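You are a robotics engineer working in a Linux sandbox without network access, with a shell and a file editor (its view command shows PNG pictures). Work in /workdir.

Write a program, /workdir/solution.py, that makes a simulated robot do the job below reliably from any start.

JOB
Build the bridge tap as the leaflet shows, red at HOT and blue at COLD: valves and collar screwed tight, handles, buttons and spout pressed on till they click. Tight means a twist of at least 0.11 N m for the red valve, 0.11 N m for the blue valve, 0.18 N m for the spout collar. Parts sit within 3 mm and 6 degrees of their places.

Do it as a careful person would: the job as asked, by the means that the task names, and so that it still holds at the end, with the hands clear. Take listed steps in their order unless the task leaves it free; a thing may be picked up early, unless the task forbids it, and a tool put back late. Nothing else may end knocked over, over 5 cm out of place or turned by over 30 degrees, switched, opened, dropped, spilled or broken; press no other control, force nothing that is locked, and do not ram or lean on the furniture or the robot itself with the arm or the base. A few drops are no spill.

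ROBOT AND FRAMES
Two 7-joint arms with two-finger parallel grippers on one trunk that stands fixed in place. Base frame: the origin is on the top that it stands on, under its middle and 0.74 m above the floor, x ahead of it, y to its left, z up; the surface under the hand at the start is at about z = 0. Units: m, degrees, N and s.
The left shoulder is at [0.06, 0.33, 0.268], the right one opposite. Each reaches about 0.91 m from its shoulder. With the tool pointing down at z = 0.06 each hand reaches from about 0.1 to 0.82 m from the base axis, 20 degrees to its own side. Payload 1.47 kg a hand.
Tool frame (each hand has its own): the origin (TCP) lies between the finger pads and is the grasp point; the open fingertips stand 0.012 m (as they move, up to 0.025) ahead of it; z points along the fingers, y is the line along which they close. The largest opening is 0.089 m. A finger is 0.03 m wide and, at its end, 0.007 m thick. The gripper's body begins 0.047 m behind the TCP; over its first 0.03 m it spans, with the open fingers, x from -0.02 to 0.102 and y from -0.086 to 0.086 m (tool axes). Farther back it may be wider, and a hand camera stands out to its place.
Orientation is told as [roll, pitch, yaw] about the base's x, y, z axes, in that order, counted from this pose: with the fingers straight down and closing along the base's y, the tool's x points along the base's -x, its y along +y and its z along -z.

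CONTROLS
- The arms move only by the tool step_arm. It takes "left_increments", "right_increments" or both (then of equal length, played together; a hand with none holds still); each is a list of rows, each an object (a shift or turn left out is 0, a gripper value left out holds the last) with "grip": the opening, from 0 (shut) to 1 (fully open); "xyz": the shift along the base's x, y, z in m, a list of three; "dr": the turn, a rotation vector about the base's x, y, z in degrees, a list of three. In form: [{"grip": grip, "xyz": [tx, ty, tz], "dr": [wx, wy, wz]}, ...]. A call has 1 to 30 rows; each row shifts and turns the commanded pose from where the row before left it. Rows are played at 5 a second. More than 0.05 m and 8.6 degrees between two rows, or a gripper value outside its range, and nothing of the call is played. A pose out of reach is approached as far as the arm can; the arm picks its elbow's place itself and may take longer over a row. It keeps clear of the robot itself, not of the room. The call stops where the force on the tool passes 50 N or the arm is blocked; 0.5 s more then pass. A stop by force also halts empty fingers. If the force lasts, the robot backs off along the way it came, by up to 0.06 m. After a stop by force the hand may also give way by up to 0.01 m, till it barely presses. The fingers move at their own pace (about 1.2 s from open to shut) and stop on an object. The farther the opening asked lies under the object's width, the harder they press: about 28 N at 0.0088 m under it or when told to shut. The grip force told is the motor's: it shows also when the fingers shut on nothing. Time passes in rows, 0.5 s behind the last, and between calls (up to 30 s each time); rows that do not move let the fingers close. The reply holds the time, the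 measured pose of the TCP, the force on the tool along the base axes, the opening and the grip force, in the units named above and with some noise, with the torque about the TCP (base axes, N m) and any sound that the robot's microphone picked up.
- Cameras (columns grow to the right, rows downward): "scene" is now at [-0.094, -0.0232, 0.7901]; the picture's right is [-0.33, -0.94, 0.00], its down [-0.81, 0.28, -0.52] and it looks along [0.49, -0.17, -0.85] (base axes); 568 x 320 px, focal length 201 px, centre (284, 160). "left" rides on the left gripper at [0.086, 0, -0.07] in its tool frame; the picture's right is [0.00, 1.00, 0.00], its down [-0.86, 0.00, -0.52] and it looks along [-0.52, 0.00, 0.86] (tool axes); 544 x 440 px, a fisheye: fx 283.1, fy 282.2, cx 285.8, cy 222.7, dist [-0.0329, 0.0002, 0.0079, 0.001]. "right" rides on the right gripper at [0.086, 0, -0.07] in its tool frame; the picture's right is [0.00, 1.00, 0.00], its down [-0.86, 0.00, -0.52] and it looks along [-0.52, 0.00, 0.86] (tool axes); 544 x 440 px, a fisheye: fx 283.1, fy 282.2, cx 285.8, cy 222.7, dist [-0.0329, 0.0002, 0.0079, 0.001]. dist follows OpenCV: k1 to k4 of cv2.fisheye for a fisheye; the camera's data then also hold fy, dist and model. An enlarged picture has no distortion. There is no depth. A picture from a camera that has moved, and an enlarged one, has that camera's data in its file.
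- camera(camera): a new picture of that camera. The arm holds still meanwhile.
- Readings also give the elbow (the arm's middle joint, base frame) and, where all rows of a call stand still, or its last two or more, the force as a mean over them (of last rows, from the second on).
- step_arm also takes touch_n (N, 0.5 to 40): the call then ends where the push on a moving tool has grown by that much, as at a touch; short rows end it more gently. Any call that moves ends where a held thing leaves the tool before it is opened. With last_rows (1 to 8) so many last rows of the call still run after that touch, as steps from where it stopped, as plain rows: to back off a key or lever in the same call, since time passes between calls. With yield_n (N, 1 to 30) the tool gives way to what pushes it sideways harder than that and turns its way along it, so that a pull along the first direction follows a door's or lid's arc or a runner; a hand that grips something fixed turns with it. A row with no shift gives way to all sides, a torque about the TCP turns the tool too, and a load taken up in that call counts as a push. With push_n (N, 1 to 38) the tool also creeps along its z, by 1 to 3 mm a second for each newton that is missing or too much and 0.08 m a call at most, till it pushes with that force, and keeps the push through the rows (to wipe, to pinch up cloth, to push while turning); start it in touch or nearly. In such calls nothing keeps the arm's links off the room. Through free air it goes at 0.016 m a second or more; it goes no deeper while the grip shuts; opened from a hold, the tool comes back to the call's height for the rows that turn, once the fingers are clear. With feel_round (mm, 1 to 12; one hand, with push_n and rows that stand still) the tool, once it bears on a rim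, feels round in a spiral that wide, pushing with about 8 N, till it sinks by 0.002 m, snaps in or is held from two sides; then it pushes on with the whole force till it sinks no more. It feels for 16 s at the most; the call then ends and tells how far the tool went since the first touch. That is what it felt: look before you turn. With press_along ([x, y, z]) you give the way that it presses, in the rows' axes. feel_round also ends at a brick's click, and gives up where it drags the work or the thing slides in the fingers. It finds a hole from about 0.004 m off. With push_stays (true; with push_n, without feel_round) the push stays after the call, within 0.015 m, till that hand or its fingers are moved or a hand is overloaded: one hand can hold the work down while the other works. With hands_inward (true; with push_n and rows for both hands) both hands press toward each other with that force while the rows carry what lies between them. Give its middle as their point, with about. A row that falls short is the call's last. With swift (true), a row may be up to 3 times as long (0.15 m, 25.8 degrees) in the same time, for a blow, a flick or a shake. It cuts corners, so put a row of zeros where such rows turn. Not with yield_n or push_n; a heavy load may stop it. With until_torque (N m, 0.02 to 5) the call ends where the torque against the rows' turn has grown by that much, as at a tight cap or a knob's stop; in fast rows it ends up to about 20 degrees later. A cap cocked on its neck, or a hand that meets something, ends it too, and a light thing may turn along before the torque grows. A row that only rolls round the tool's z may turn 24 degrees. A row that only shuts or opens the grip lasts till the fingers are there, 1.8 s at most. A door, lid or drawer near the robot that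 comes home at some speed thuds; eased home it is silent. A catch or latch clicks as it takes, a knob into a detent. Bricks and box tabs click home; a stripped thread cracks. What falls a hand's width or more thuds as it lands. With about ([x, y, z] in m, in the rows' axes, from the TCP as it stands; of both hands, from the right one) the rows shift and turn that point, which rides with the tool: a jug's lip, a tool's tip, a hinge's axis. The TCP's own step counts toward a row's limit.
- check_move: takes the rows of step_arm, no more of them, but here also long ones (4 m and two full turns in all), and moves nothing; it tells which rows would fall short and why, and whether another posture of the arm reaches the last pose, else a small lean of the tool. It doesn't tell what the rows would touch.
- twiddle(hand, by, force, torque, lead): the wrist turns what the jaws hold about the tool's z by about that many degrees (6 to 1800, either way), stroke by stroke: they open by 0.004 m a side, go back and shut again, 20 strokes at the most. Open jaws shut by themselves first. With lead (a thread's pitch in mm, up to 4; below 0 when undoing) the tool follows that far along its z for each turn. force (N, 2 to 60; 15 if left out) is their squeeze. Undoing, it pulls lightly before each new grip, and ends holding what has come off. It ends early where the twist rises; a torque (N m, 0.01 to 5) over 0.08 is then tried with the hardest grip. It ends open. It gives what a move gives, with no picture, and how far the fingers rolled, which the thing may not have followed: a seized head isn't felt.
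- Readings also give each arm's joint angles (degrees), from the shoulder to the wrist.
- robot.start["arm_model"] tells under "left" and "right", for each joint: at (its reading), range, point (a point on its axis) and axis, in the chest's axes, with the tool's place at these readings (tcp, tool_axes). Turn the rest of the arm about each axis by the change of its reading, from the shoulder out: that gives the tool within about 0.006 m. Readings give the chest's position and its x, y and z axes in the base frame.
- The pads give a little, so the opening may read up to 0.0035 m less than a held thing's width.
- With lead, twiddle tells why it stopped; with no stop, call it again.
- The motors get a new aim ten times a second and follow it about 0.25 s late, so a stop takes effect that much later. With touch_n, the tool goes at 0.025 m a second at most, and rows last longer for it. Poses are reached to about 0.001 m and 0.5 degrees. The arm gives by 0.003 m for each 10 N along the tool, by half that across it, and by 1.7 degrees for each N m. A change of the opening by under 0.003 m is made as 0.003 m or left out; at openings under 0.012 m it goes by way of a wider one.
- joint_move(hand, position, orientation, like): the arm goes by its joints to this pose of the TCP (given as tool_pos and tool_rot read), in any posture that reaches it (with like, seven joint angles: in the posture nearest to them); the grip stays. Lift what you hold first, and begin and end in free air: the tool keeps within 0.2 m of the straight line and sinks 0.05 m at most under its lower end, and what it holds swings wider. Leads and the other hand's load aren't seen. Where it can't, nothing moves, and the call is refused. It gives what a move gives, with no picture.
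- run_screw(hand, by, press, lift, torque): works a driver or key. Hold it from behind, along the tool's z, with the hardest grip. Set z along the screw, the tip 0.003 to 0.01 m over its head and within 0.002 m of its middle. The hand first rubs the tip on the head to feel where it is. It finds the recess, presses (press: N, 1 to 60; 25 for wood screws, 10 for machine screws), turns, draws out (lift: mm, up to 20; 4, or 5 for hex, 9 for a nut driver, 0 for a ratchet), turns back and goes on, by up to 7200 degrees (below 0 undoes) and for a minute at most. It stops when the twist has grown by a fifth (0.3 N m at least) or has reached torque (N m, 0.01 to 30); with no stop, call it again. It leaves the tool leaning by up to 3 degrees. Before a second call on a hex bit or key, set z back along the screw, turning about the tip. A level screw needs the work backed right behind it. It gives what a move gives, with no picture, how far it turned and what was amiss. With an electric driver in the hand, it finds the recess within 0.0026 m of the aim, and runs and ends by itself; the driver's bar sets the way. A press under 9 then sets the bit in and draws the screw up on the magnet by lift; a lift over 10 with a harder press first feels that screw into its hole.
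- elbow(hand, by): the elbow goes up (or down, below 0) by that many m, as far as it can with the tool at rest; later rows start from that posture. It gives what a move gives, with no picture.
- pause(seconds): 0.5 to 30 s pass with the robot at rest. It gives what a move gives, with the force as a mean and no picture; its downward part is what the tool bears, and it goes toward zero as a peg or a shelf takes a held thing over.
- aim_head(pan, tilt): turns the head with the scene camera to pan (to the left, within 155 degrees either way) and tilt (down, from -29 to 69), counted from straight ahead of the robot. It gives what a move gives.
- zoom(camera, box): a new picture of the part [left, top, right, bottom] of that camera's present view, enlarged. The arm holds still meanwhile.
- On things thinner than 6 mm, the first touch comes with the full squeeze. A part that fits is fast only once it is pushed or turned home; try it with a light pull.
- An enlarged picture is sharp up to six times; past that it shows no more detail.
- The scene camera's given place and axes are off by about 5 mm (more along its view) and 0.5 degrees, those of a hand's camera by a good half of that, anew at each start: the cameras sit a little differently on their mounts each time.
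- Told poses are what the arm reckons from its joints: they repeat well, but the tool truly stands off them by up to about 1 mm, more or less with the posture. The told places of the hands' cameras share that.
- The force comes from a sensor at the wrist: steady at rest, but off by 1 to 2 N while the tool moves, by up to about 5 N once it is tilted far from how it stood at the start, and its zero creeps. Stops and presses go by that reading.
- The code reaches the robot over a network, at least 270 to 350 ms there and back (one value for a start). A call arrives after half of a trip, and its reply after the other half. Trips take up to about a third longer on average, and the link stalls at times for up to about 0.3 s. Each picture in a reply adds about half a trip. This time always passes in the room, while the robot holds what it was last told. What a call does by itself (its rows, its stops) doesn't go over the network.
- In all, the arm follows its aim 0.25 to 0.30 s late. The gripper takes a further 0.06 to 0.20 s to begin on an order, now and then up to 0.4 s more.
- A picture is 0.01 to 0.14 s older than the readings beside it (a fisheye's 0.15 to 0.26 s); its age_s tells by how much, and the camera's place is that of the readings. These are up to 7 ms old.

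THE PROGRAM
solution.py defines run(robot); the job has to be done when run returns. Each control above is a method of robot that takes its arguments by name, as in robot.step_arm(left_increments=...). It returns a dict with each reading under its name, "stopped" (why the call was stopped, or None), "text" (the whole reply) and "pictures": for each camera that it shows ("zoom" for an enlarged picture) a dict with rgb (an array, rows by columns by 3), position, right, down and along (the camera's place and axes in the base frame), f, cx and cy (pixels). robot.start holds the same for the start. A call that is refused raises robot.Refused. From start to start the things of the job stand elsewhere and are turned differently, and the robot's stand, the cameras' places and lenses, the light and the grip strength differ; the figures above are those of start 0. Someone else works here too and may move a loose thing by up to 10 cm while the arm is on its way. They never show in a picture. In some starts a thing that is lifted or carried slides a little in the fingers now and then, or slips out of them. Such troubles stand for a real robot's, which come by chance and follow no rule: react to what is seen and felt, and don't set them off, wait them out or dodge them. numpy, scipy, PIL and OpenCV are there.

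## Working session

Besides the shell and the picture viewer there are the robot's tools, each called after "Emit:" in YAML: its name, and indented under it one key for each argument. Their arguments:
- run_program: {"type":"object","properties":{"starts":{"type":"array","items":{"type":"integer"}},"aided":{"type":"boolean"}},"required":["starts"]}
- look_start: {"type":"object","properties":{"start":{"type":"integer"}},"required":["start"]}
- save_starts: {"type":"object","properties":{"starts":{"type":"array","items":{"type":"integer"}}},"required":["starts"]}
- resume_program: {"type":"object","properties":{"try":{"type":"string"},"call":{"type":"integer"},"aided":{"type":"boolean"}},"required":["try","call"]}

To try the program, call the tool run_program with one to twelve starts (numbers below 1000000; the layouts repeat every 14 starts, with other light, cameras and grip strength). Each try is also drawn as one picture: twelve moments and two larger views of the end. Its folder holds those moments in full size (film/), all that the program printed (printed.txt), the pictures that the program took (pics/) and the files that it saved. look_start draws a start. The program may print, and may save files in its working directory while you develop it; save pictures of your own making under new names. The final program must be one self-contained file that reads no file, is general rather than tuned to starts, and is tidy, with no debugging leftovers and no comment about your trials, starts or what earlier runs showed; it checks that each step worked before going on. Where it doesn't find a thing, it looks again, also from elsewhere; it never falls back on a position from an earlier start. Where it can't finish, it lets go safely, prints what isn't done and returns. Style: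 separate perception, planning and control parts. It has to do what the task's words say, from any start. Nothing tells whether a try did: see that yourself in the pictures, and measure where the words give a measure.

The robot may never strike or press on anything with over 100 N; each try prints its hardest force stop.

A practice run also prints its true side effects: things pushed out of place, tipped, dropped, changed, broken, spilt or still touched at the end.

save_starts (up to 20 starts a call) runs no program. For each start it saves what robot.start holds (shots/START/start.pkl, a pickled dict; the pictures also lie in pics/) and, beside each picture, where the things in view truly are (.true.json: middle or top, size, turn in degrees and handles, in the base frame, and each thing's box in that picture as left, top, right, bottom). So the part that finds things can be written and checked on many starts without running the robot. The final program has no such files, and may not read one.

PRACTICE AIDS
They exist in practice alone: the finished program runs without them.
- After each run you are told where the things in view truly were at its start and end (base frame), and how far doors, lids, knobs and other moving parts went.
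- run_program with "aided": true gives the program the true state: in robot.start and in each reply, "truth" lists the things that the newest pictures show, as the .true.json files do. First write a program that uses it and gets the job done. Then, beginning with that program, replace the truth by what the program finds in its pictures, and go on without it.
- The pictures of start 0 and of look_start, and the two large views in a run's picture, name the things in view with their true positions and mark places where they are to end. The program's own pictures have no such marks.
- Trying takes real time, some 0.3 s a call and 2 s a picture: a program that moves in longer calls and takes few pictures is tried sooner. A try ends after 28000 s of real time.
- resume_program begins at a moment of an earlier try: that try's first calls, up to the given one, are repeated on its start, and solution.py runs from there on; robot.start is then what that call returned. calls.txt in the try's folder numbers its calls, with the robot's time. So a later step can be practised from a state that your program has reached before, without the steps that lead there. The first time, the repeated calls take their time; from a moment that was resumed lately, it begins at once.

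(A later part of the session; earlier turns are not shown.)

```bash
cd /workdir; cat src/d_zworld.py src/b_room.py
```

```text
def share_seen(view, thing, others):
    """How much of the side that a thing turns to a view is in sight."""
    points, _, areas = shown(view, *thing.screen, 7)
    index = unhidden(view, apply(thing.place, points), [other.screen for other in others if other is not thing])
    return areas[index].sum() / max(areas.sum(), 1e-9)


def overlap(a, b):
    """Whether two things cannot both be where they are thought to be."""
    return any(one.kind.shape.holds(apply(inverse(one.place) @ two.place, two.kind.shape.skin[0][::7]), 0).mean() > 0.2
               for one, two in ((a, b), (b, a)) if one.kind is not two.kind.bed)


def in_fingers(view, thing, tool):
    """A part moved to where a view shows it between the fingers, and the share of its edges that agree.

    It has most likely kept its pose, but it may have slid and swung about the pads, and rolled a little.
    The smaller it is, the less its size in the picture tells of how far away it is.
    """
    kind, shape, (x, y, z), guesses = thing.kind, thing.kind.shape, tool[:3, :3].T, []
    pads = pose(apply(tool, (0, 0, fingertip(kind.holds[0].width) - 0.01)))
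    sight, rolls = unit(pads[:3, 3] - view.eye), (0, -6, 6, -12, 12) if kind is HANDLE else (0,)
    slides = np.array(list(itertools.product(range(-6, 7), range(-8, 9), range(-1, 2)))) * (0.0015, 0.0015, 0.06)
    motions = nudged(pads, np.c_[slides[:, :2] @ (x, z), np.outer(slides[:, 2], y)]) @ inverse(pads)
    shifts = (np.cross(y, sight) * 0.002, y * 0.0005, sight * min(2.5 * shape.radius ** 2, 0.002))

    def fitted(T):
        turns = [y * 3, x * (2 if kind is HANDLE else 0.7), z * 0.7] + [T[:3, 2] * 10] * (kind.period == 60)
        for reaches in ((0.002, 0.0012), (0.0012, 0.0008, 0.0005)):
            trace = Trace(view, shape, T)
            T, share = fit([trace], *freed(T, shifts, turns, apply(inverse(T), pads[:3, 3])), reaches)
        step = difference(T @ pose(shape.middle), thing.place @ pose(shape.middle))
        unlikely = (0.003 * min(np.degrees(np.linalg.norm(step[3:])), 25) + 3 * min(np.linalg.norm(step[:3]), 0.012)
                    + 0.3 / shape.radius * min(abs(step[:3] @ sight), 0.003))
        return trace.support(T, 0.0004).mean() + 0.3 * share - unlikely if len(trace) else 0.0, share, T

    for swing, roll in itertools.product(range(-60, 61, 10), rolls):
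        T = nudged(pads, np.r_[0, 0, 0, np.radians(swing * y + roll * x)]) @ inverse(pads) @ thing.place
        trace, unlikely = Trace(view, shape, T, most=120), 0.003 * min(np.hypot(swing, roll), 25)
        if len(trace) >= 20:
            support = trace.support(motions @ T, 0.0006).mean(1) - np.linalg.norm(slides * (6, 6, 0.1), axis=1)
            guesses.append((support.max() - unlikely, motions[support.argmax()] @ T))
    starts = [thing.place] + [T for _, T in sorted(guesses, key=lambda guess: -guess[0])[:4]]
    best = max(map(fitted, starts), key=lambda found: found[0])
    off = (best[2] @ pose(shape.middle))[:3, 3] - thing.middle
    deeper = [fitted(shifted(best[2], sight * depth)) for depth in (-0.0025, 0.0025, -off @ sight)]
    _, share, T = max([best, *deeper], key=lambda found: found[0])
    return Thing(kind, T), share


class World:
    """What is known of the table and of the things on it.

    loose holds the blocks and the parts that lie about, mounted the parts on the tap by their seats,
    unsure a part that may be on its seat, and fallen the kinds that may not be standing as they were set out.
    """

    def __init__(self, feet):
        self.feet, self.votes, self.table = feet, 0, None
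        self.tap, self.leaflet, self.hot = None, None, 0
        self.loose, self.mounted, self.unsure, self.fallen = [], {}, [], set()

    @property
    def built(self):
        return [self.tap, *self.mounted.values()] if self.tap else []

    @property
    def fixed(self):
        return self.built + ([self.leaflet] if self.leaflet else [])

    @property
    def things(self):
        return self.fixed + self.loose

    def blocks(self, without=None):
        likely = self.unsure + [thing for thing in self.loose if thing.trust > 0.3 or thing.kind is SPOUT]
        return self.table.blocks() + blocks_of(thing for thing in self.fixed + likely if thing is not without)

    def needed(self, kind):
        """How many things of a kind are not on the tap yet."""
        return kind.count - sum(seat.kind is kind for seat in self.mounted)

    def known(self, kind):
        """The loose things of a kind, the most trusted first."""
        return sorted((thing for thing in self.loose if thing.kind is kind), key=lambda thing: -thing.trust)

    def missing(self):
        return [kind for kind in BLOCKS + PARTS if len(self.known(kind)) < self.needed(kind)]

    def upset(self, thing):
        """Whether a thing may be resting in a way that one view cannot tell from another."""
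        return thing.kind in self.fallen and bool(thing.kind.falls)

    def forget(self, thing):
        self.loose = [other for other in self.loose if other is not thing]

    def seat_pose(self, seat, height):
        """The pose of a part on its seat, turned as on the leaflet, with its foot at a height."""
        return self.tap.place @ pose((0, seat.side * self.hot * PILLAR_SPACING, height), spin(UP, 180))

    def learn_ground(self, view):
        """Tells a view the tone of the table; false if it shows too little of it."""
        cells = self.table.cells(np.clip(view.eye[2] / 30, 0.005, 0.02))
        cells = cells[view.sees(view.project(cells))]
        cells = cells[::1 + len(cells) // 1000]
        cells = cells[unhidden(view, cells, [thing.screen for thing in self.things])]
        if len(cells) >= 15:
            view.ground = view.commonest_tone(view.project(cells))
        return view.ground is not None

    def learn_table(self, view):
        """Takes in what a wide view shows of how far the table goes."""
        self.votes = self.votes + table_votes(view)
        self.table = find_table(self.votes, self.feet)

    def find_fixtures(self, views):
        """Looks for the tap and the leaflet in several views at once."""
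        evidences, found = [Evidence(view, self.table) for view in views], []

        def merit(thing):
            ratings = [rate(evidence, thing) for evidence in evidences]
            return sum(rating.merit for rating in ratings if rating.seen > 0.3 and rating.edges > 0.35)

        for kind, slacks in ((TAP, (0.012,)), (LEAFLET, (0.04, 0.012))):
            guesses = sightings(evidences, kind, kind.rests, self.table, [])[:4]
            things = [refined(views, sharpened(evidences, guess), found, slacks) for _, guess in guesses]
            best = max(things, key=merit, default=None)
            if best is None or merit(best) <= 0:
                return
            found.append(best)
            for evidence in evidences:
                evidence.add(best)
        self.tap, self.leaflet = found
        self.read_labels(views)

    def read_labels(self, views):
        self.tap.place, self.hot = labelled(views, self.tap)

    def evidence_of(self, view):
        """What a view shows besides the fixed things. A valve that has fallen may be propped against the leaflet."""
        evidence = Evidence(view, self.table, [self.leaflet])
        for kind in self.fallen:
            if kind.bed is VALVE_BLOCK and self.needed(kind):
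                evidence.reveal(kind)
        for thing in self.built:
            evidence.add(thing)
        return evidence

    def update(self, view):
        """Takes in what a view shows of the loose things; gives those that it bears out."""
        if not self.learn_ground(view):
            return []
        evidence, kept, guesses = self.evidence_of(view), [], []
        for thing in self.loose:
            seen = share_seen(view, thing, self.things)
            if seen > 0.75:
                guesses.append(thing)
            elif seen < 0.3 or not 0 < rate(evidence, thing).colour < 0.3:
                kept.append(thing)
        for thing in kept:
            if thing.trust > 1 or thing.kind in BLOCKS:
                evidence.add(thing)
        won = []
        for kinds in (BLOCKS, PARTS):
            found = [(np.inf, thing) for thing in guesses if thing.kind in kinds]
            for kind in (kind for kind in kinds if self.needed(kind)):
                rests = kind.rests + ((kind.falls or kind.leans) if kind in self.fallen else ())
                found += sightings([evidence], kind, rests, self.table, evidence.things)
            won += winners(evidence, found)
        for kind in (kind for kind in PARTS if kind in self.fallen and kind.falls):
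            if sum(thing.kind is kind for thing in evidence.things) < kind.count:
                won += strays(evidence, kind, self.table)
        won = [new for new in won if not any(old.trust > new.trust and overlap(old, new) for old in kept)]
        faint = [old for old in guesses if old.trust > 0.6 and rate(evidence, old).news > 0.25]
        kept += [Thing(old.kind, old.place, old.trust - 0.6) for old in faint]
        self.loose = won + [old for old in kept if not any(overlap(old, new) for new in won)]
        return won

    def reconsider(self, views, thing):
        """Puts in the place of a thing that may have fallen what close views make of it; gives that, or None.

        It takes views from several sides to tell how the thing rests: a single one only tells where.
        """
        self.loose = [other for other in self.loose if other.kind is not thing.kind or not overlap(other, thing)]
        evidences, new = [Evidence(view, self.table, self.things) for view in views if self.learn_ground(view)], None
        if len(views) > 1 and evidences:
            new = examined(evidences, thing)
        elif evidences:
            new = snapped(evidences[0], thing)
            new = Thing(new.kind, new.place, thing.trust) if rate(evidences[0], new).fair else None
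        self.loose += [new] if new else []
        return new

    def align(self, view, seat, screens=()):
        """Moves the tap, and what is on it, to where a close view of a seat shows it.

        Gives by how much higher it seems in this view, and the share of its edges that agree.
        """
        frame, screens = self.seat_pose(seat, seat.mouth), [thing.screen for thing in self.things] + list(screens)
        traces = [Trace(view, *thing.screen, screens, frame, 400 if thing is self.tap else 150) for thing in self.built]
        traces = [trace for trace in traces if len(trace)]
        count, fits = sum(map(len, traces)), []
        if count < 25:
            return 0.0, 0.0
        for height in (-2, 0, 2):
            steps = np.array(list(itertools.product(range(-5, 6), range(-5, 6), [height], [0], [0], [0]))) * MM
            T = best_supported(traces, nudged(frame, steps), 0.0006, 10 * np.linalg.norm(steps, axis=1) * count)
            for reaches in ((0.002, 0.0012, 0.0008), (0.0008, 0.0005), (0.0005, 0.0004)):
                T, share = fit(traces, *freed(T, np.diag((0.004, 0.004, 0.0015)), np.diag((0.2, 0.2, 0.07))), reaches)
            sharp = sum(trace.support(T, 0.0002).sum() for trace in traces) / count
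            fits.append((sharp - 10 * np.linalg.norm((T - frame)[:3, 3]), share, T))
        _, share, T = max(fits, key=lambda found: found[0])
        if share <= 0.4:
            return 0.0, share
        pivot, step = pose(frame[:3, 3]), difference(T, frame)
        motion = nudged(pivot, step * (1, 1, 0, 0, 0, 1)) @ inverse(pivot)
        for thing in self.built:
            thing.place = motion @ thing.place
        return step[2], share

    def on_seat(self, view, seat, rise):
        """The part as a close view shows it on its seat, upright or askew; None if it is not seen there."""
        leans = [np.radians(lean) * level(way) for lean in (9, 18, 27) for way in range(0, 360, 30)]
        thing, support = self.best_on_seat(view, seat, rise, [np.zeros(3)])
        bare = self.bareness(view, seat, rise)
        if max(support, bare) < 0.5:
            askew, better = self.best_on_seat(view, seat, rise, leans)
            if better > max(support + 0.1, 0.42):
                thing, support = askew, better
        return thing if support > np.clip(bare, 0.3, 0.55) else None

    def bareness(self, view, seat, rise):
        """How well a view bears out the edges of the tap that a part on its seat would hide."""
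        screens = [(thing.kind.shape, raised(thing.place, rise)) for thing in self.built]
        place, support = self.seat_pose(seat, seat.rest + rise), []
        for screen in screens:
            trace = Trace(view, *screen, screens, place, most=2000)
            trace.keep(seat.kind.shape.hides(trace.points, apply(inverse(place), view.eye)))
            support += list(trace.support(place, 0.0006)) if len(trace) else []
        return np.mean(support) if len(support) >= 10 else 0.0

    def best_on_seat(self, view, seat, rise, leans):
        """The pose on a seat, near one of these leans, that a view bears out best, and how well it does."""
        shape, period, screens = seat.kind.shape, seat.kind.period, [thing.screen for thing in self.built]
        mouth, best = self.seat_pose(seat, seat.mouth + rise), (0.0, self.seat_pose(seat, seat.rest))
        turns = range(0, period, 15) if period < 360 else range(-45, 46, 15)
        slides = np.arange(-3, 4) * MM
        twists = np.radians(np.arange(-6, 7, 6 if period < 360 else 2) if period else [0])
        depths = np.arange(seat.mouth - seat.home, -0.004, -0.006)
        sways = np.radians(np.linspace(-2, 2, 5) if seat.kind is SPOUT and len(leans) == 1 else [0])
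        steps = np.array(list(itertools.product([0], [0], slides, sways, sways, twists)))
        for lean, turn, depth in itertools.product(leans, turns or [0], depths):
            T = nudged(mouth, np.r_[0, 0, 0, lean]) @ pose(-UP * depth, spin(UP, turn))
            trace = Trace(view, shape, T, screens, most=150)
            if len(trace) >= 10:
                poses = T @ nudged(np.eye(4), steps)
                support = trace.support(poses, 0.0006).mean(1)
                best = max(best, (support.max(), poses[support.argmax()]), key=lambda found: found[0])
        T, slack = best[1], 1 if len(leans) == 1 else 4
        for _ in range(2):
            trace = Trace(view, shape, T, screens)
            place = freed(T, np.diag((0.0003 * slack, 0.0003 * slack, 0.002)),
                          [(slack, 0, 0), (0, slack, 0)] + [UP * 3] * (period > 0))
            T = fit([trace], *place, (0.0015, 0.001, 0.0006))[0]
        return Thing(seat.kind, raised(T, -rise)), float(trace.support(T, 0.0006).mean()) if len(trace) else 0.0


class Obstacles:
    """Rounded boxes to keep clear of."""

    def __init__(self, blocks):
        places, halves, corners = (np.array(column) for column in zip(*blocks))
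        self.centres, self.axes, self.halves, self.corners = places[:, :3, 3], places[:, :3, :3], halves, corners
        self.radii = np.linalg.norm(halves, axis=1) + corners

    def clearance(self, spheres, far=0.04):
        """How far each sphere is from the nearest box; far at the most."""
        flat = spheres.reshape(-1, 4)
        low, high = (flat[:, :3] - flat[:, 3:]).min(0, initial=9), (flat[:, :3] + flat[:, 3:]).max(0, initial=-9)
        outside = np.linalg.norm(np.clip(self.centres, low, high) - self.centres, axis=1)
        near = np.flatnonzero(outside < self.radii + far)
        i, k = np.nonzero(cdist(flat[:, :3], self.centres[near]) < flat[:, 3:] + self.radii[near] + far)
        k = near[k]
        q = np.abs(np.einsum("ni,nij->nj", flat[i, :3] - self.centres[k], self.axes[k])) - self.halves[k]
        side = np.hypot(*np.maximum(q[:, :2], 0).T) + np.minimum(q[:, :2].max(1), 0) - self.corners[k]
        gap = np.hypot(np.maximum(side, 0), np.maximum(q[:, 2], 0)) + np.minimum(np.maximum(side, q[:, 2]), 0)
        least = np.full(len(flat), far)
        np.minimum.at(least, i, gap - flat[i, 3])
        return least.reshape(spheres.shape[:-1])


class Table:
    """The table top: x runs towards the wall behind it."""

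    def __init__(self, place, depth, width):
        self.place, self.half = place, np.array([depth, width]) / 2

    def inside(self, points):
        """How far points are within the table's edges."""
        return (self.half - np.abs(apply(inverse(self.place), points)[..., :2])).min(-1)

    def cells(self, spacing):
        """Points spread evenly over the top."""
        x, y = (np.arange(spacing - half, half - spacing / 2, spacing) for half in self.half)
        return apply(self.place, np.stack(np.meshgrid(x, y, [0.0]), -1).reshape(-1, 3))

    def blocks(self):
        """The top itself, the wall behind it and whatever stands at its ends."""
        x, y = self.half
        return [(self.place @ pose(centre), half, 0.0) for centre, half in (
            ((0, 0, -0.5), (2, 2, 0.5)), ((x + 0.48, 0, 1), (0.5, 2, 1)),
            ((0, y + 0.55, 0), (2, 0.5, 0.2)), ((0, -y - 0.55, 0), (2, 0.5, 0.2)))]


def blocks_of(things):
    return [(thing.place @ place, half, corner) for thing in things for place, half, corner in thing.kind.shape.blocks]
```

```bash
cd /workdir; cat src/j_job.py
```

```text
# ======================================================================
# THE JOB
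# ======================================================================

ATTEMPTS = 9
PLAY, LEAST_PLAY = 0.012, 0.007
CLEAR = 0.035
# Where a part is aimed, one try after another: mm off its seat along the line of sight and across it.
AIMS = ((0, 0), (0, 0), (-1.4, 0), (1.4, 0), (0, 1.2), (0, -1.2))


def matched(kind, T, model):
    """The pose model, turned about its axis as near to T as the look of a thing of this kind allows."""
    off = heading((model[:3, :3].T @ T[:3, :3])[:, 0])
    return model @ turned(UP, off - wrap(off, kind.period) if kind.period > 60 else off)


class Porter:
    """Picks parts up, carries them and puts them down on the table."""

    def __init__(self, crew):
        self.crew, self.world, self.hands = crew, crew.world, crew.hands
        self.feet = np.vstack([np.zeros(3), self.world.feet])

    def obstacles(self, girth, without=None):
        """What stands on the table, with the robot's feet as posts of some radius."""
        things = [thing for thing in self.world.things if thing is not without]
        return Obstacles(blocks_of(things) + [(pose(foot), (0, 0, 0.3), girth) for foot in self.feet])

    def spots(self, avoid):
        return free_spots(self.world.table, self.obstacles(0.13), self.world.tap.place[:3, 3], self.feet, avoid)

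    def transfers(self, thing, holds, goal_sets, rise, fine):
        """The ways in which the hands can take a thing to the first set of goals that is within their reach."""
        for goals in goal_sets:
            found = []
            for hand, hold in itertools.product(self.hands, holds):
                gap = hold.width + (LEAST_PLAY if fine else PLAY)
                spaces = self.crew.space(hand, gap), self.crew.space(hand, gap, None, finger_cover(hold.least), thing)
                found.append((hand, plan_transfer(*spaces, hand.joints, thing, hold, goals, rise, fine)))
            if any(transfer.hold for _, transfer in found):
                return found
        return []

    def found_again(self, hand, thing):
        """A thing as the hand above it sees it, or None."""
        view = hand.look(thing.middle, max(0.07, thing.kind.shape.radius))
        if self.world.upset(thing):
            seen = self.world.reconsider([view], thing)
        else:
            found = [seen for seen in self.world.update(view) if seen.kind is thing.kind]
            seen = min(found, key=lambda seen: apart(seen.middle, thing.middle), default=None)
        if seen is None or apart(seen.middle, thing.middle) > (0.05 if seen.trust > 1 else 0.012):
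            self.crew.wonder_about(thing.middle)
            return None
        return seen

    def as_planned(self, hand, seen, thing, transfer):
        """Whether a thing that is seen anew can still be taken as was planned."""
        if np.linalg.norm(seen.middle - thing.middle) > 0.012 or angle(seen.place[:3, 2], thing.place[:3, 2]) > 15:
            return False
        seen.place = matched(seen.kind, thing.place, seen.place)
        return self.crew.space(hand, transfer.gap).hand_clearance((seen.place @ transfer.grasp)[None])[0] > -0.0012

    def pick(self, hand, thing, transfer):
        """Takes a thing up."""
        tool, hold = thing.place @ transfer.grasp, transfer.hold
        hand.glide(backed(tool, thing.kind.standoff))
        hand.creep(tool, 0.003)
        hand.grip(0)
        if not hold.fits(hand.gap):
            hand.grip(transfer.gap)
            self.world.fallen.add(thing.kind)
            raise Trouble(f"the {thing.kind.name} did not come between the fingers as it should")
        self.world.forget(thing)
        place = inverse(hand.tool) @ thing.place
        place[1, 3] = inverse(transfer.grasp)[1, 3]
        hand.load = Thing(thing.kind, place)
        way = thing.place[:3, 2] if thing.place[2, 2] > 0.8 else UP
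        hand.glide(shifted(hand.target, way * HOVER), 0.012)
        self.look_at_load(hand)

    def look_at_load(self, hand, view=None):
        """Finds how a part sits in the fingers now; true if it was made out."""
        held = hand.held
        view = view or hand.look(apply(held.place, UP * 0.02) if held.kind is SPOUT else held.middle, 0.045)
        tool = view.screens[0][1]
        thing, share = in_fingers(view, Thing(held.kind, tool @ hand.load.place), tool)
        if share > 0.5:
            hand.load = Thing(held.kind, inverse(tool) @ thing.place)
        return share > 0.5

    def carry(self, hand, goals, rise, gap, graces=(0, 0.002, 0.004)):
        """Takes a held part to above one of the goals, or to above one that is higher by a grace; gives it."""
        space = self.crew.space(hand, gap, load=finger_cover(hand.gap))
        for grace in graces:
            lifted = pose(UP * grace) @ goals
            goal, posture, _ = plan_placing(space, hand.joints, hand.load.kind, inverse(hand.load.place), lifted, rise)
            if goal is not None:
                self.crew.send(hand, posture)
                return goal
        raise NoWay(f"the {hand.load.kind.name} cannot be set down as it is held")

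    def put_down(self, hand, goals, gap, graces=(0, 0.002, 0.004)):
        goal = self.carry(hand, goals, HOVER, gap, graces)
        known = self.look_at_load(hand)
        tool = goal @ inverse(hand.load.place)
        hand.glide(raised(tool, 0.02), 0.02 if known else 0.005, touch_n=3)
        hand.glide(raised(tool, -0.006 - apply(goal, hand.load.kind.shape.cloud)[:, 2].min()), 0.003, touch_n=2.5)
        thing = hand.let_go(gap)
        self.world.loose.append(Thing(thing.kind, thing.place, 1.0))
        if thing.place[2, 2] < 0.95 or not known:
            self.world.fallen.add(thing.kind)

    def drag(self, thing):
        """Draws a thing that cannot be gripped clear of its neighbours, with the shut fingertips on its top."""
        top, shifts = plan_drag(thing, self.obstacles(0.07, thing), self.world.table)
        for shift in shifts:
            tools = [touching(top + off * shift + UP * 0.001, axes)
                     for off in (0, 0.12) for axes in leant(np.eye(4), [0], range(0, 360, 30))]
            with contextlib.suppress(NoWay):
                hand, chain = self.crew.visit([[raised(T, HOVER), T, shifted(T, shift)] for T in tools], 0, thing)
                seen = self.found_again(hand, thing)
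                if seen and apart(seen.middle, thing.middle) < 0.012:
                    tool = shifted(chain[1], seen.middle - thing.middle)
                    hand.glide(raised(tool, 0.012))
                    hand.glide(raised(tool, -0.006), 0.002, touch_n=4)
                    hand.glide(shifted(hand.target, shift), 0.003, push_n=5)
                    hand.glide(raised(hand.target, HOVER), 0.01)
                    seen.place = shifted(seen.place, shift)
                    self.world.fallen.add(thing.kind)
                return
        raise NoWay(f"the {thing.kind.name} cannot be reached")

    def recover(self):
        """Gets the hands free and clear of things, and sets down what they still hold."""
        for hand in self.hands:
            for _ in range(3):
                with contextlib.suppress(Trouble):
                    self.free(hand)
                    break

    def free(self, hand):
        load, hand.load = hand.load, None
        hand.play([{}] * 5)
        if load and hand.empty:
            self.world.fallen.add(load.kind)
            self.crew.wonder_about(hand.tool[:3, 3])
        elif load:
            hand.load = load
        elif hand.reading("grasp_force") > 5 and not hand.empty:
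            hand.grip(hand.gap + LEAST_PLAY)
        for _ in range(1 if hand.load else 3):
            if self.crew.space(hand, 0).hand_clearance(hand.tool[None])[0] < 0.015:
                hand.glide(raised(hand.tool, HOVER) if hand.load else backed(hand.tool, 0.04), 0.005, touch_n=15)
        if hand.load:
            self.unload(hand)

    def unload(self, hand):
        """Puts a held part down: in a pose that it can keep, or else as it hangs when the tool points down."""
        self.look_at_load(hand)
        kind, spots, gap = hand.load.kind, self.spots(np.zeros(3)), hand.gap + PLAY
        for goals in put_downs(kind, spots):
            with contextlib.suppress(NoWay):
                return self.put_down(hand, goals, gap)
        hanging = poses_at(kind.shape, spots, [TOOL_DOWN @ hand.load.place[:3, :3]])
        self.put_down(hand, hanging, gap, (0, 0.004, 0.01, 0.02))


class Step:
    """One step of the leaflet: a part is fetched, set on its seat and made fast.

    handled tells whether the part has been in a hand, screwed how far it was turned, and setbacks
    what has come of each way to fetch it, so that another is taken the next time.
    """

    def __init__(self, porter, seat):
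        self.porter, self.crew, self.world = porter, porter.crew, porter.world
        self.seat, self.kind, self.clicks = seat, seat.kind, porter.crew.link.clicks
        self.handled, self.tight, self.screwed, self.vain_presses, self.resets = False, False, 0.0, 0, 0
        self.setbacks = collections.Counter()

    @property
    def mounted(self):
        return self.world.mounted.get(self.seat)

    @property
    def fast(self):
        return self.tight or self.seat.clicks and self.crew.link.clicks > self.clicks

    def do(self):
        """Does the step, and tries again where something goes wrong."""
        for attempt in range(ATTEMPTS):
            try:
                if self.handled:
                    self.review()
                if not self.mounted:
                    self.bring(attempt)
                if self.seat.pitch and not self.fast:
                    self.screw()
                if self.seat.clicks and not self.fast:
                    self.press()
                return
            except Trouble as trouble:
                last = trouble
                print(f"Setback with the {self.seat.name}: {trouble}.")
                self.porter.recover()
        raise last

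    # ---- Fetching ----

    def bring(self, attempt):
        """Fetches the part and sets it on its seat; if it cannot go there at once, it is first moved elsewhere."""
        porter, seen = self.porter, None
        for _ in range(8):
            thing, seen = seen or self.crew.locate(self.kind, attempt), None
            self.world.unsure = []
            hand, transfer, direct = self.choose(thing)
            if hand is None:
                porter.drag(thing)
                continue
            self.setbacks[hand, direct] += 0.7
            self.crew.send(hand, transfer.posture, transfer.gap)
            seen = porter.found_again(hand, thing)
            if seen and porter.as_planned(hand, seen, thing, transfer):
                porter.pick(hand, seen, transfer)
                self.handled = True
                if direct:
                    return self.insert(hand, transfer)
                porter.put_down(hand, transfer.goals, transfer.gap)
                self.setbacks.update({(either, False): 2 for either in porter.hands})
                seen = None
        raise Trouble(f"the {self.kind.name} could not be picked up")

    def to_seat(self, thing, fine):
        """The ways to take a thing to the seat."""
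        seat = self.seat
        goals = alike(self.kind, self.world.seat_pose(seat, seat.carried - OVERSHOOT))
        return self.porter.transfers(thing, self.kind.holds[:1], [goals], seat.mouth + CLEAR - seat.carried, fine)

    def to_table(self, thing, fine):
        """The ways to take a thing to a free spot; the spout is laid so that it can go on from there, if it can be."""
        kind, spots = self.kind, self.porter.spots(thing.middle)
        goal_sets = list(put_downs(kind, spots, 0.007 if fine and kind.falls else 0.0005))
        if kind is SPOUT:
            handy = (T for T in goal_sets[0] if T[2, 1] * thing.place[2, 1] > -0.5
                     and any(transfer.cost < 6 for _, transfer in self.to_seat(Thing(kind, T), False)))
            goal_sets.insert(0, np.array(list(itertools.islice(handy, 12))))
        return self.porter.transfers(thing, kind.holds, goal_sets, HOVER, fine)

    def to_open(self, thing):
        """The ways to pinch a small thing as it lies, and to take it to a free spot."""
        goals = poses_at(self.kind.shape, self.porter.spots(thing.middle), [thing.place[:3, :3]], 0.005)
        return self.porter.transfers(thing, [] if self.kind.bed else [pinch_on(thing)], [goals], HOVER, True)

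    def choose(self, thing, directs=(True, False)):
        """The hand and the transfer for a thing, and whether it goes to its seat or to a free spot; or Nones."""
        best, least, detour = (None, None, None), np.inf, 5 if self.kind is SPOUT else 2.2
        for fine, direct in itertools.product((False, True), directs):
            extra = {hand: 1.5 * fine + detour * (not direct) + self.setbacks[hand, direct] for hand in self.crew.hands}
            if least < min(extra.values()) + 1.3:
                continue
            for hand, transfer in (self.to_seat if direct else self.to_table)(thing, fine):
                cost = transfer.cost + extra[hand] + 10 * bool(transfer.hold and transfer.goals[0, 2, 2] < -0.9)
                if cost < least:
                    best, least = (hand, transfer, direct), cost
        if best[0] is None and False in directs:
            options = [(hand, transfer, False) for hand, transfer in self.to_open(thing) if transfer.hold]
            return min(options, key=lambda option: option[1].cost + self.setbacks[option[0], False], default=best)
        return best

    # ---- Setting in ----

    def aim(self, hand, offset):
        """Lines the held part up just above its seat, or an offset from there; gives how much higher the seat seems."""
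        seat, world = self.seat, self.world
        for _ in range(4):
            mouth = world.seat_pose(seat, seat.mouth)[:3, 3]
            view = hand.look((hand.held.place[:3, 3] + mouth) / 2 + UP * 0.006, 0.055)
            if not self.porter.look_at_load(hand, view) and not self.porter.look_at_load(hand):
                raise Trouble(f"the {self.kind.name} was not made out in the fingers")
            rise, share = world.align(view, seat, [hand.held.screen])
            if share <= 0.4:
                rise, share = world.align(hand.look(mouth, 0.11), seat, [hand.held.screen])
            if share <= 0.4:
                raise Trouble("the tap was not made out")
            goal = matched(self.kind, hand.held.place, world.seat_pose(seat, seat.mouth + rise + 0.012))
            goal = shifted(goal, spin(UP, heading(mouth - view.eye)) @ np.r_[offset, 0] * MM)
            step = difference(goal, hand.held.place)
            hand.glide(goal @ inverse(hand.load.place), 0.01)
            if np.linalg.norm(step[:3]) < 0.003 and np.linalg.norm(step[3:]) < np.radians(3):
                break
        return rise

    def set_in(self, hand, hold, rise):
        """Lowers the held part, and presses it home if it clicks and is held firmly; true if it went in.

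        A part that is not held firmly must not bear on anything on the way, as it would tip in the fingers and jam.
        """
        seat, zero = self.seat, hand.force
        if not hand.lower(hand.held.place[2, 3] - rise - seat.carried, 0.0045 if hold.firm and seat.clicks else 0.002):
            return False
        if hold.firm:
            return not seat.clicks or hand.press(zero)
        return (hand.force - zero)[2] < 5 or hand.held.place[2, 3] - rise < seat.carried + 0.0005

    def insert(self, hand, transfer):
        """Takes the held part to its seat and leaves it there.

        A part that is not held firmly also counts as in if its seat guides it to one place from different starts.
        """
        seat, tries = self.seat, []
        self.porter.carry(hand, transfer.goals, seat.mouth + CLEAR - seat.carried, transfer.gap)
        hand.creep(raised(hand.target, -0.012))
        for offset in AIMS:
            rise = self.aim(hand, offset)
            start = hand.target[:3, 3]
            if self.set_in(hand, transfer.hold, rise):
                break
            end = hand.tool[:3, 3]
            if any(apart(start, a) > 0.001 and np.linalg.norm(end - b) < 0.0006 for a, b in tries):
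                break
            tries += [] if transfer.hold.firm else [(start, end)]
            hand.relieve()
            hand.glide(raised(hand.target, start[2] - hand.target[2, 3]), 0.005)
        else:
            raise Trouble(f"the {seat.name} did not go in")
        if seat.carried > seat.rest + 0.002:
            hand.glide(raised(hand.target, seat.rest - seat.carried), 0.002, touch_n=2.5)
        self.world.unsure = [hand.held]
        hand.let_go(transfer.gap)
        self.check(hand)

    # ---- Checking ----

    def see(self, hand):
        """The part on the seat as a hand sees it from where it is, or None.

        If it sits right, it counts as mounted from then on.
        """
        world, seat, kind = self.world, self.seat, self.kind
        height = seat.home if self.fast else max(seat.home, seat.rest - self.screwed / 360 * seat.pitch)
        meant = Thing(kind, world.seat_pose(seat, height))
        world.mounted.pop(seat, None)
        view = hand.look(meant.middle, 0.11) if kind is SPOUT else hand.look(apply(meant.place, UP * 0.015), 0.06)
        rise, _ = world.align(view, seat, [meant.screen])
        thing = world.on_seat(view, seat, rise) or (meant if self.fast else None)
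        world.unsure, leeway = [thing or meant], 0.009 if kind is SPOUT else 0.003
        if thing and seat.home - leeway < thing.place[2, 3] < height + leeway and angle(thing.place[:3, 2], UP) < 6:
            self.accept(pose(meant.place[:3, 3], axes_from(UP, thing.place[:3, 0])))
        return thing

    def accept(self, place):
        """Counts the part as mounted at a pose, unless it is the spout and does not point as on the leaflet."""
        swivel = wrap(heading(place[:3, 0]) - heading(self.world.seat_pose(self.seat, 0)[:3, 0]))
        if self.kind is not SPOUT or abs(swivel) < 5.5:
            self.world.mounted[self.seat], self.world.unsure = Thing(self.kind, place), []

    def check(self, hand):
        """Makes sure that the part sits right."""
        thing = self.see(hand)
        if not self.mounted:
            raise Trouble(f"the {self.seat.name} " + ("does not sit right" if thing else "is not on its seat"))

    def hover(self, place, point, gap):
        """Takes a hand to above a point of a thing, upright if it can; gives it and the pose that touches the point."""
        first = self.crew.rng.uniform(0, 60)
        for leans in ([0], [-25, 25], [-45, 45]):
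            turns = np.arange(0, 360, 90) if any(leans) else first + np.arange(0, 360, 60)
            tools = [touching(apply(place, point), axes) for axes in leant(place, leans, turns)]
            with contextlib.suppress(NoWay):
                hand, chain = self.crew.visit([[raised(T, HOVER), raised(T, 0.003)] for T in tools], gap)
                return hand, raised(chain[0], -HOVER)
        raise NoWay(f"neither hand can get above the {self.seat.name}")

    def review(self):
        """After trouble: looks at the seat anew, and lifts a part that is askew there and sets it in again."""
        place = self.world.seat_pose(self.seat, self.seat.mouth)
        thing = self.see(self.hover(place, UP * (self.kind.height + 0.005), 0.05)[0])
        if thing is None:
            self.handled, self.screwed = False, 0.0
            self.world.fallen.add(self.kind)
            if self.kind is SPOUT:
                self.world.unsure = []
            return
        if not self.mounted and (self.fast or self.screwed > 180):
            self.accept(thing.place)
        if not self.mounted or self.vain_presses >= 2:
            self.reset(thing)

    def reset(self, thing):
        """Lifts a part that is askew on its seat and sets it in again.

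        If the fingers cannot right it, or if that was tried in vain, it is put on the table to be fetched anew.
        """
        directs = (True, False) if self.kind.holds[0].firm and self.resets % 2 == 0 else (False,)
        thing.trust, self.vain_presses, self.resets, self.world.unsure = 1.0, 0, self.resets + 1, []
        self.world.mounted.pop(self.seat, None)
        self.world.loose.append(thing)
        self.world.fallen.add(self.kind)
        try:
            hand, transfer, direct = self.choose(thing, directs)
            if hand is None:
                raise NoWay(f"the {self.seat.name} is askew and cannot be gripped")
            self.crew.send(hand, transfer.posture, transfer.gap)
            self.porter.pick(hand, thing, transfer)
        except Trouble:
            self.world.forget(thing)
            self.world.unsure = [thing]
            raise
        self.clicks = self.crew.link.clicks
        if direct:
            self.insert(hand, transfer)
        else:
            self.porter.put_down(hand, transfer.goals, transfer.gap)

    # ---- Making fast ----

    def grips(self):
        """The tool poses from which the part on its seat can be turned."""
        height, step = (0.0225, 60) if self.kind.period else (0.01, 20)
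        return np.array([from_above(self.mounted.place @ turned(UP, turn), height, self.kind.holds[0].least)
                         for turn in range(0, 360, step)])

    def screw(self):
        """Screws the part tight, stroke by stroke."""
        crew, gap = self.crew, self.kind.holds[0].width + 0.009
        plans = [(hand, *plan_strokes(crew.space(hand, gap), hand.joints, self.grips(), self.kind.standoff))
                 for hand in crew.hands]
        hand, _, posture, stroke = min(plans, key=lambda plan: plan[1])
        if posture is None:
            raise NoWay(f"the {self.seat.name} cannot be reached for turning")
        crew.send(hand, posture, gap)
        self.check(hand)
        grip = max(self.grips(), key=lambda T: T[:3, 0] @ hand.tool[:3, 0])
        if not self.kind.period:
            grip = pose(grip[:3, 3], axes_from(-UP, hand.tool[:3, 0]))
        hand.glide(raised(grip, 0.035))
        hand.creep(grip)
        while not self.tight:
            went = self.stroke(hand, stroke)
            hand.grip(gap)
            if not self.tight:
                hand.turn(-went, 0, 24)
        hand.glide(raised(hand.target, self.kind.standoff), 0.01)
        self.check(hand)

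    def stroke(self, hand, stroke):
        """Grips the part and turns it through a stroke or till it is tight: briskly at first, by feel near the end."""
        seat, zero, went, before = self.seat, hand.reading("moment")[2], 0.0, self.screwed
        thread = (seat.rest - seat.home) / seat.pitch * 360
        if before > thread + 400:
            self.screwed = 0.0
            raise Trouble(f"the {seat.name} does not get tight")
        hand.grip(0)
        if not self.kind.holds[0].fits(hand.gap):
            raise Trouble(f"the {seat.name} was not gripped as it should be")
        twist, easy = 0.0, 4
        while went < stroke - 2.5 and not self.tight:
            free = min(stroke, thread - 60 - before) - went
            if free > 15 and easy >= 4:
                went, easy = went + hand.turn(free, seat.pitch, 20, until_torque=0.1), 0
            else:
                step = 5 if twist < 0.05 else 3 if twist < seat.tight else 1.2
                went += hand.turn(min(stroke - went, step), seat.pitch, 20)
                twist = hand.reading("moment")[2] - zero
                easy = easy + 1 if twist < 0.05 else 0
            self.screwed, self.tight = before + went, twist > 2.4 * seat.tight
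        return went

    def press(self):
        """Presses the part home with the shut fingertips."""
        summit = np.array([SUMMIT[0] if self.kind is SPOUT else 0, 0, self.kind.height])
        hand, tool = self.hover(self.mounted.place, summit, 0)
        self.check(hand)
        tool, zero = touching(apply(self.mounted.place, summit), tool[:3, :3]), hand.force
        hand.glide(raised(tool, 0.015))
        hand.glide(raised(tool, -0.008), 0.003, touch_n=4)
        hand.press(zero)
        hand.glide(raised(tool, HOVER))
        self.check(hand)
        if not self.fast:
            self.vain_presses += 1
            raise Trouble(f"the {self.seat.name} did not click")


def run(robot):
    todo, crew = list(SEATS), None
    try:
        crew = Crew(robot)
        crew.survey()
        while todo:
            Step(Porter(crew), todo[0]).do()
            todo.pop(0)
        print("The tap is built.")
    except Trouble as trouble:
        print(f"Stopped because {trouble}. Not done: {', '.join(seat.name for seat in todo)}.")
    for hand in crew.hands if crew else ():
        with contextlib.suppress(Trouble):
            crew.park(hand)
```

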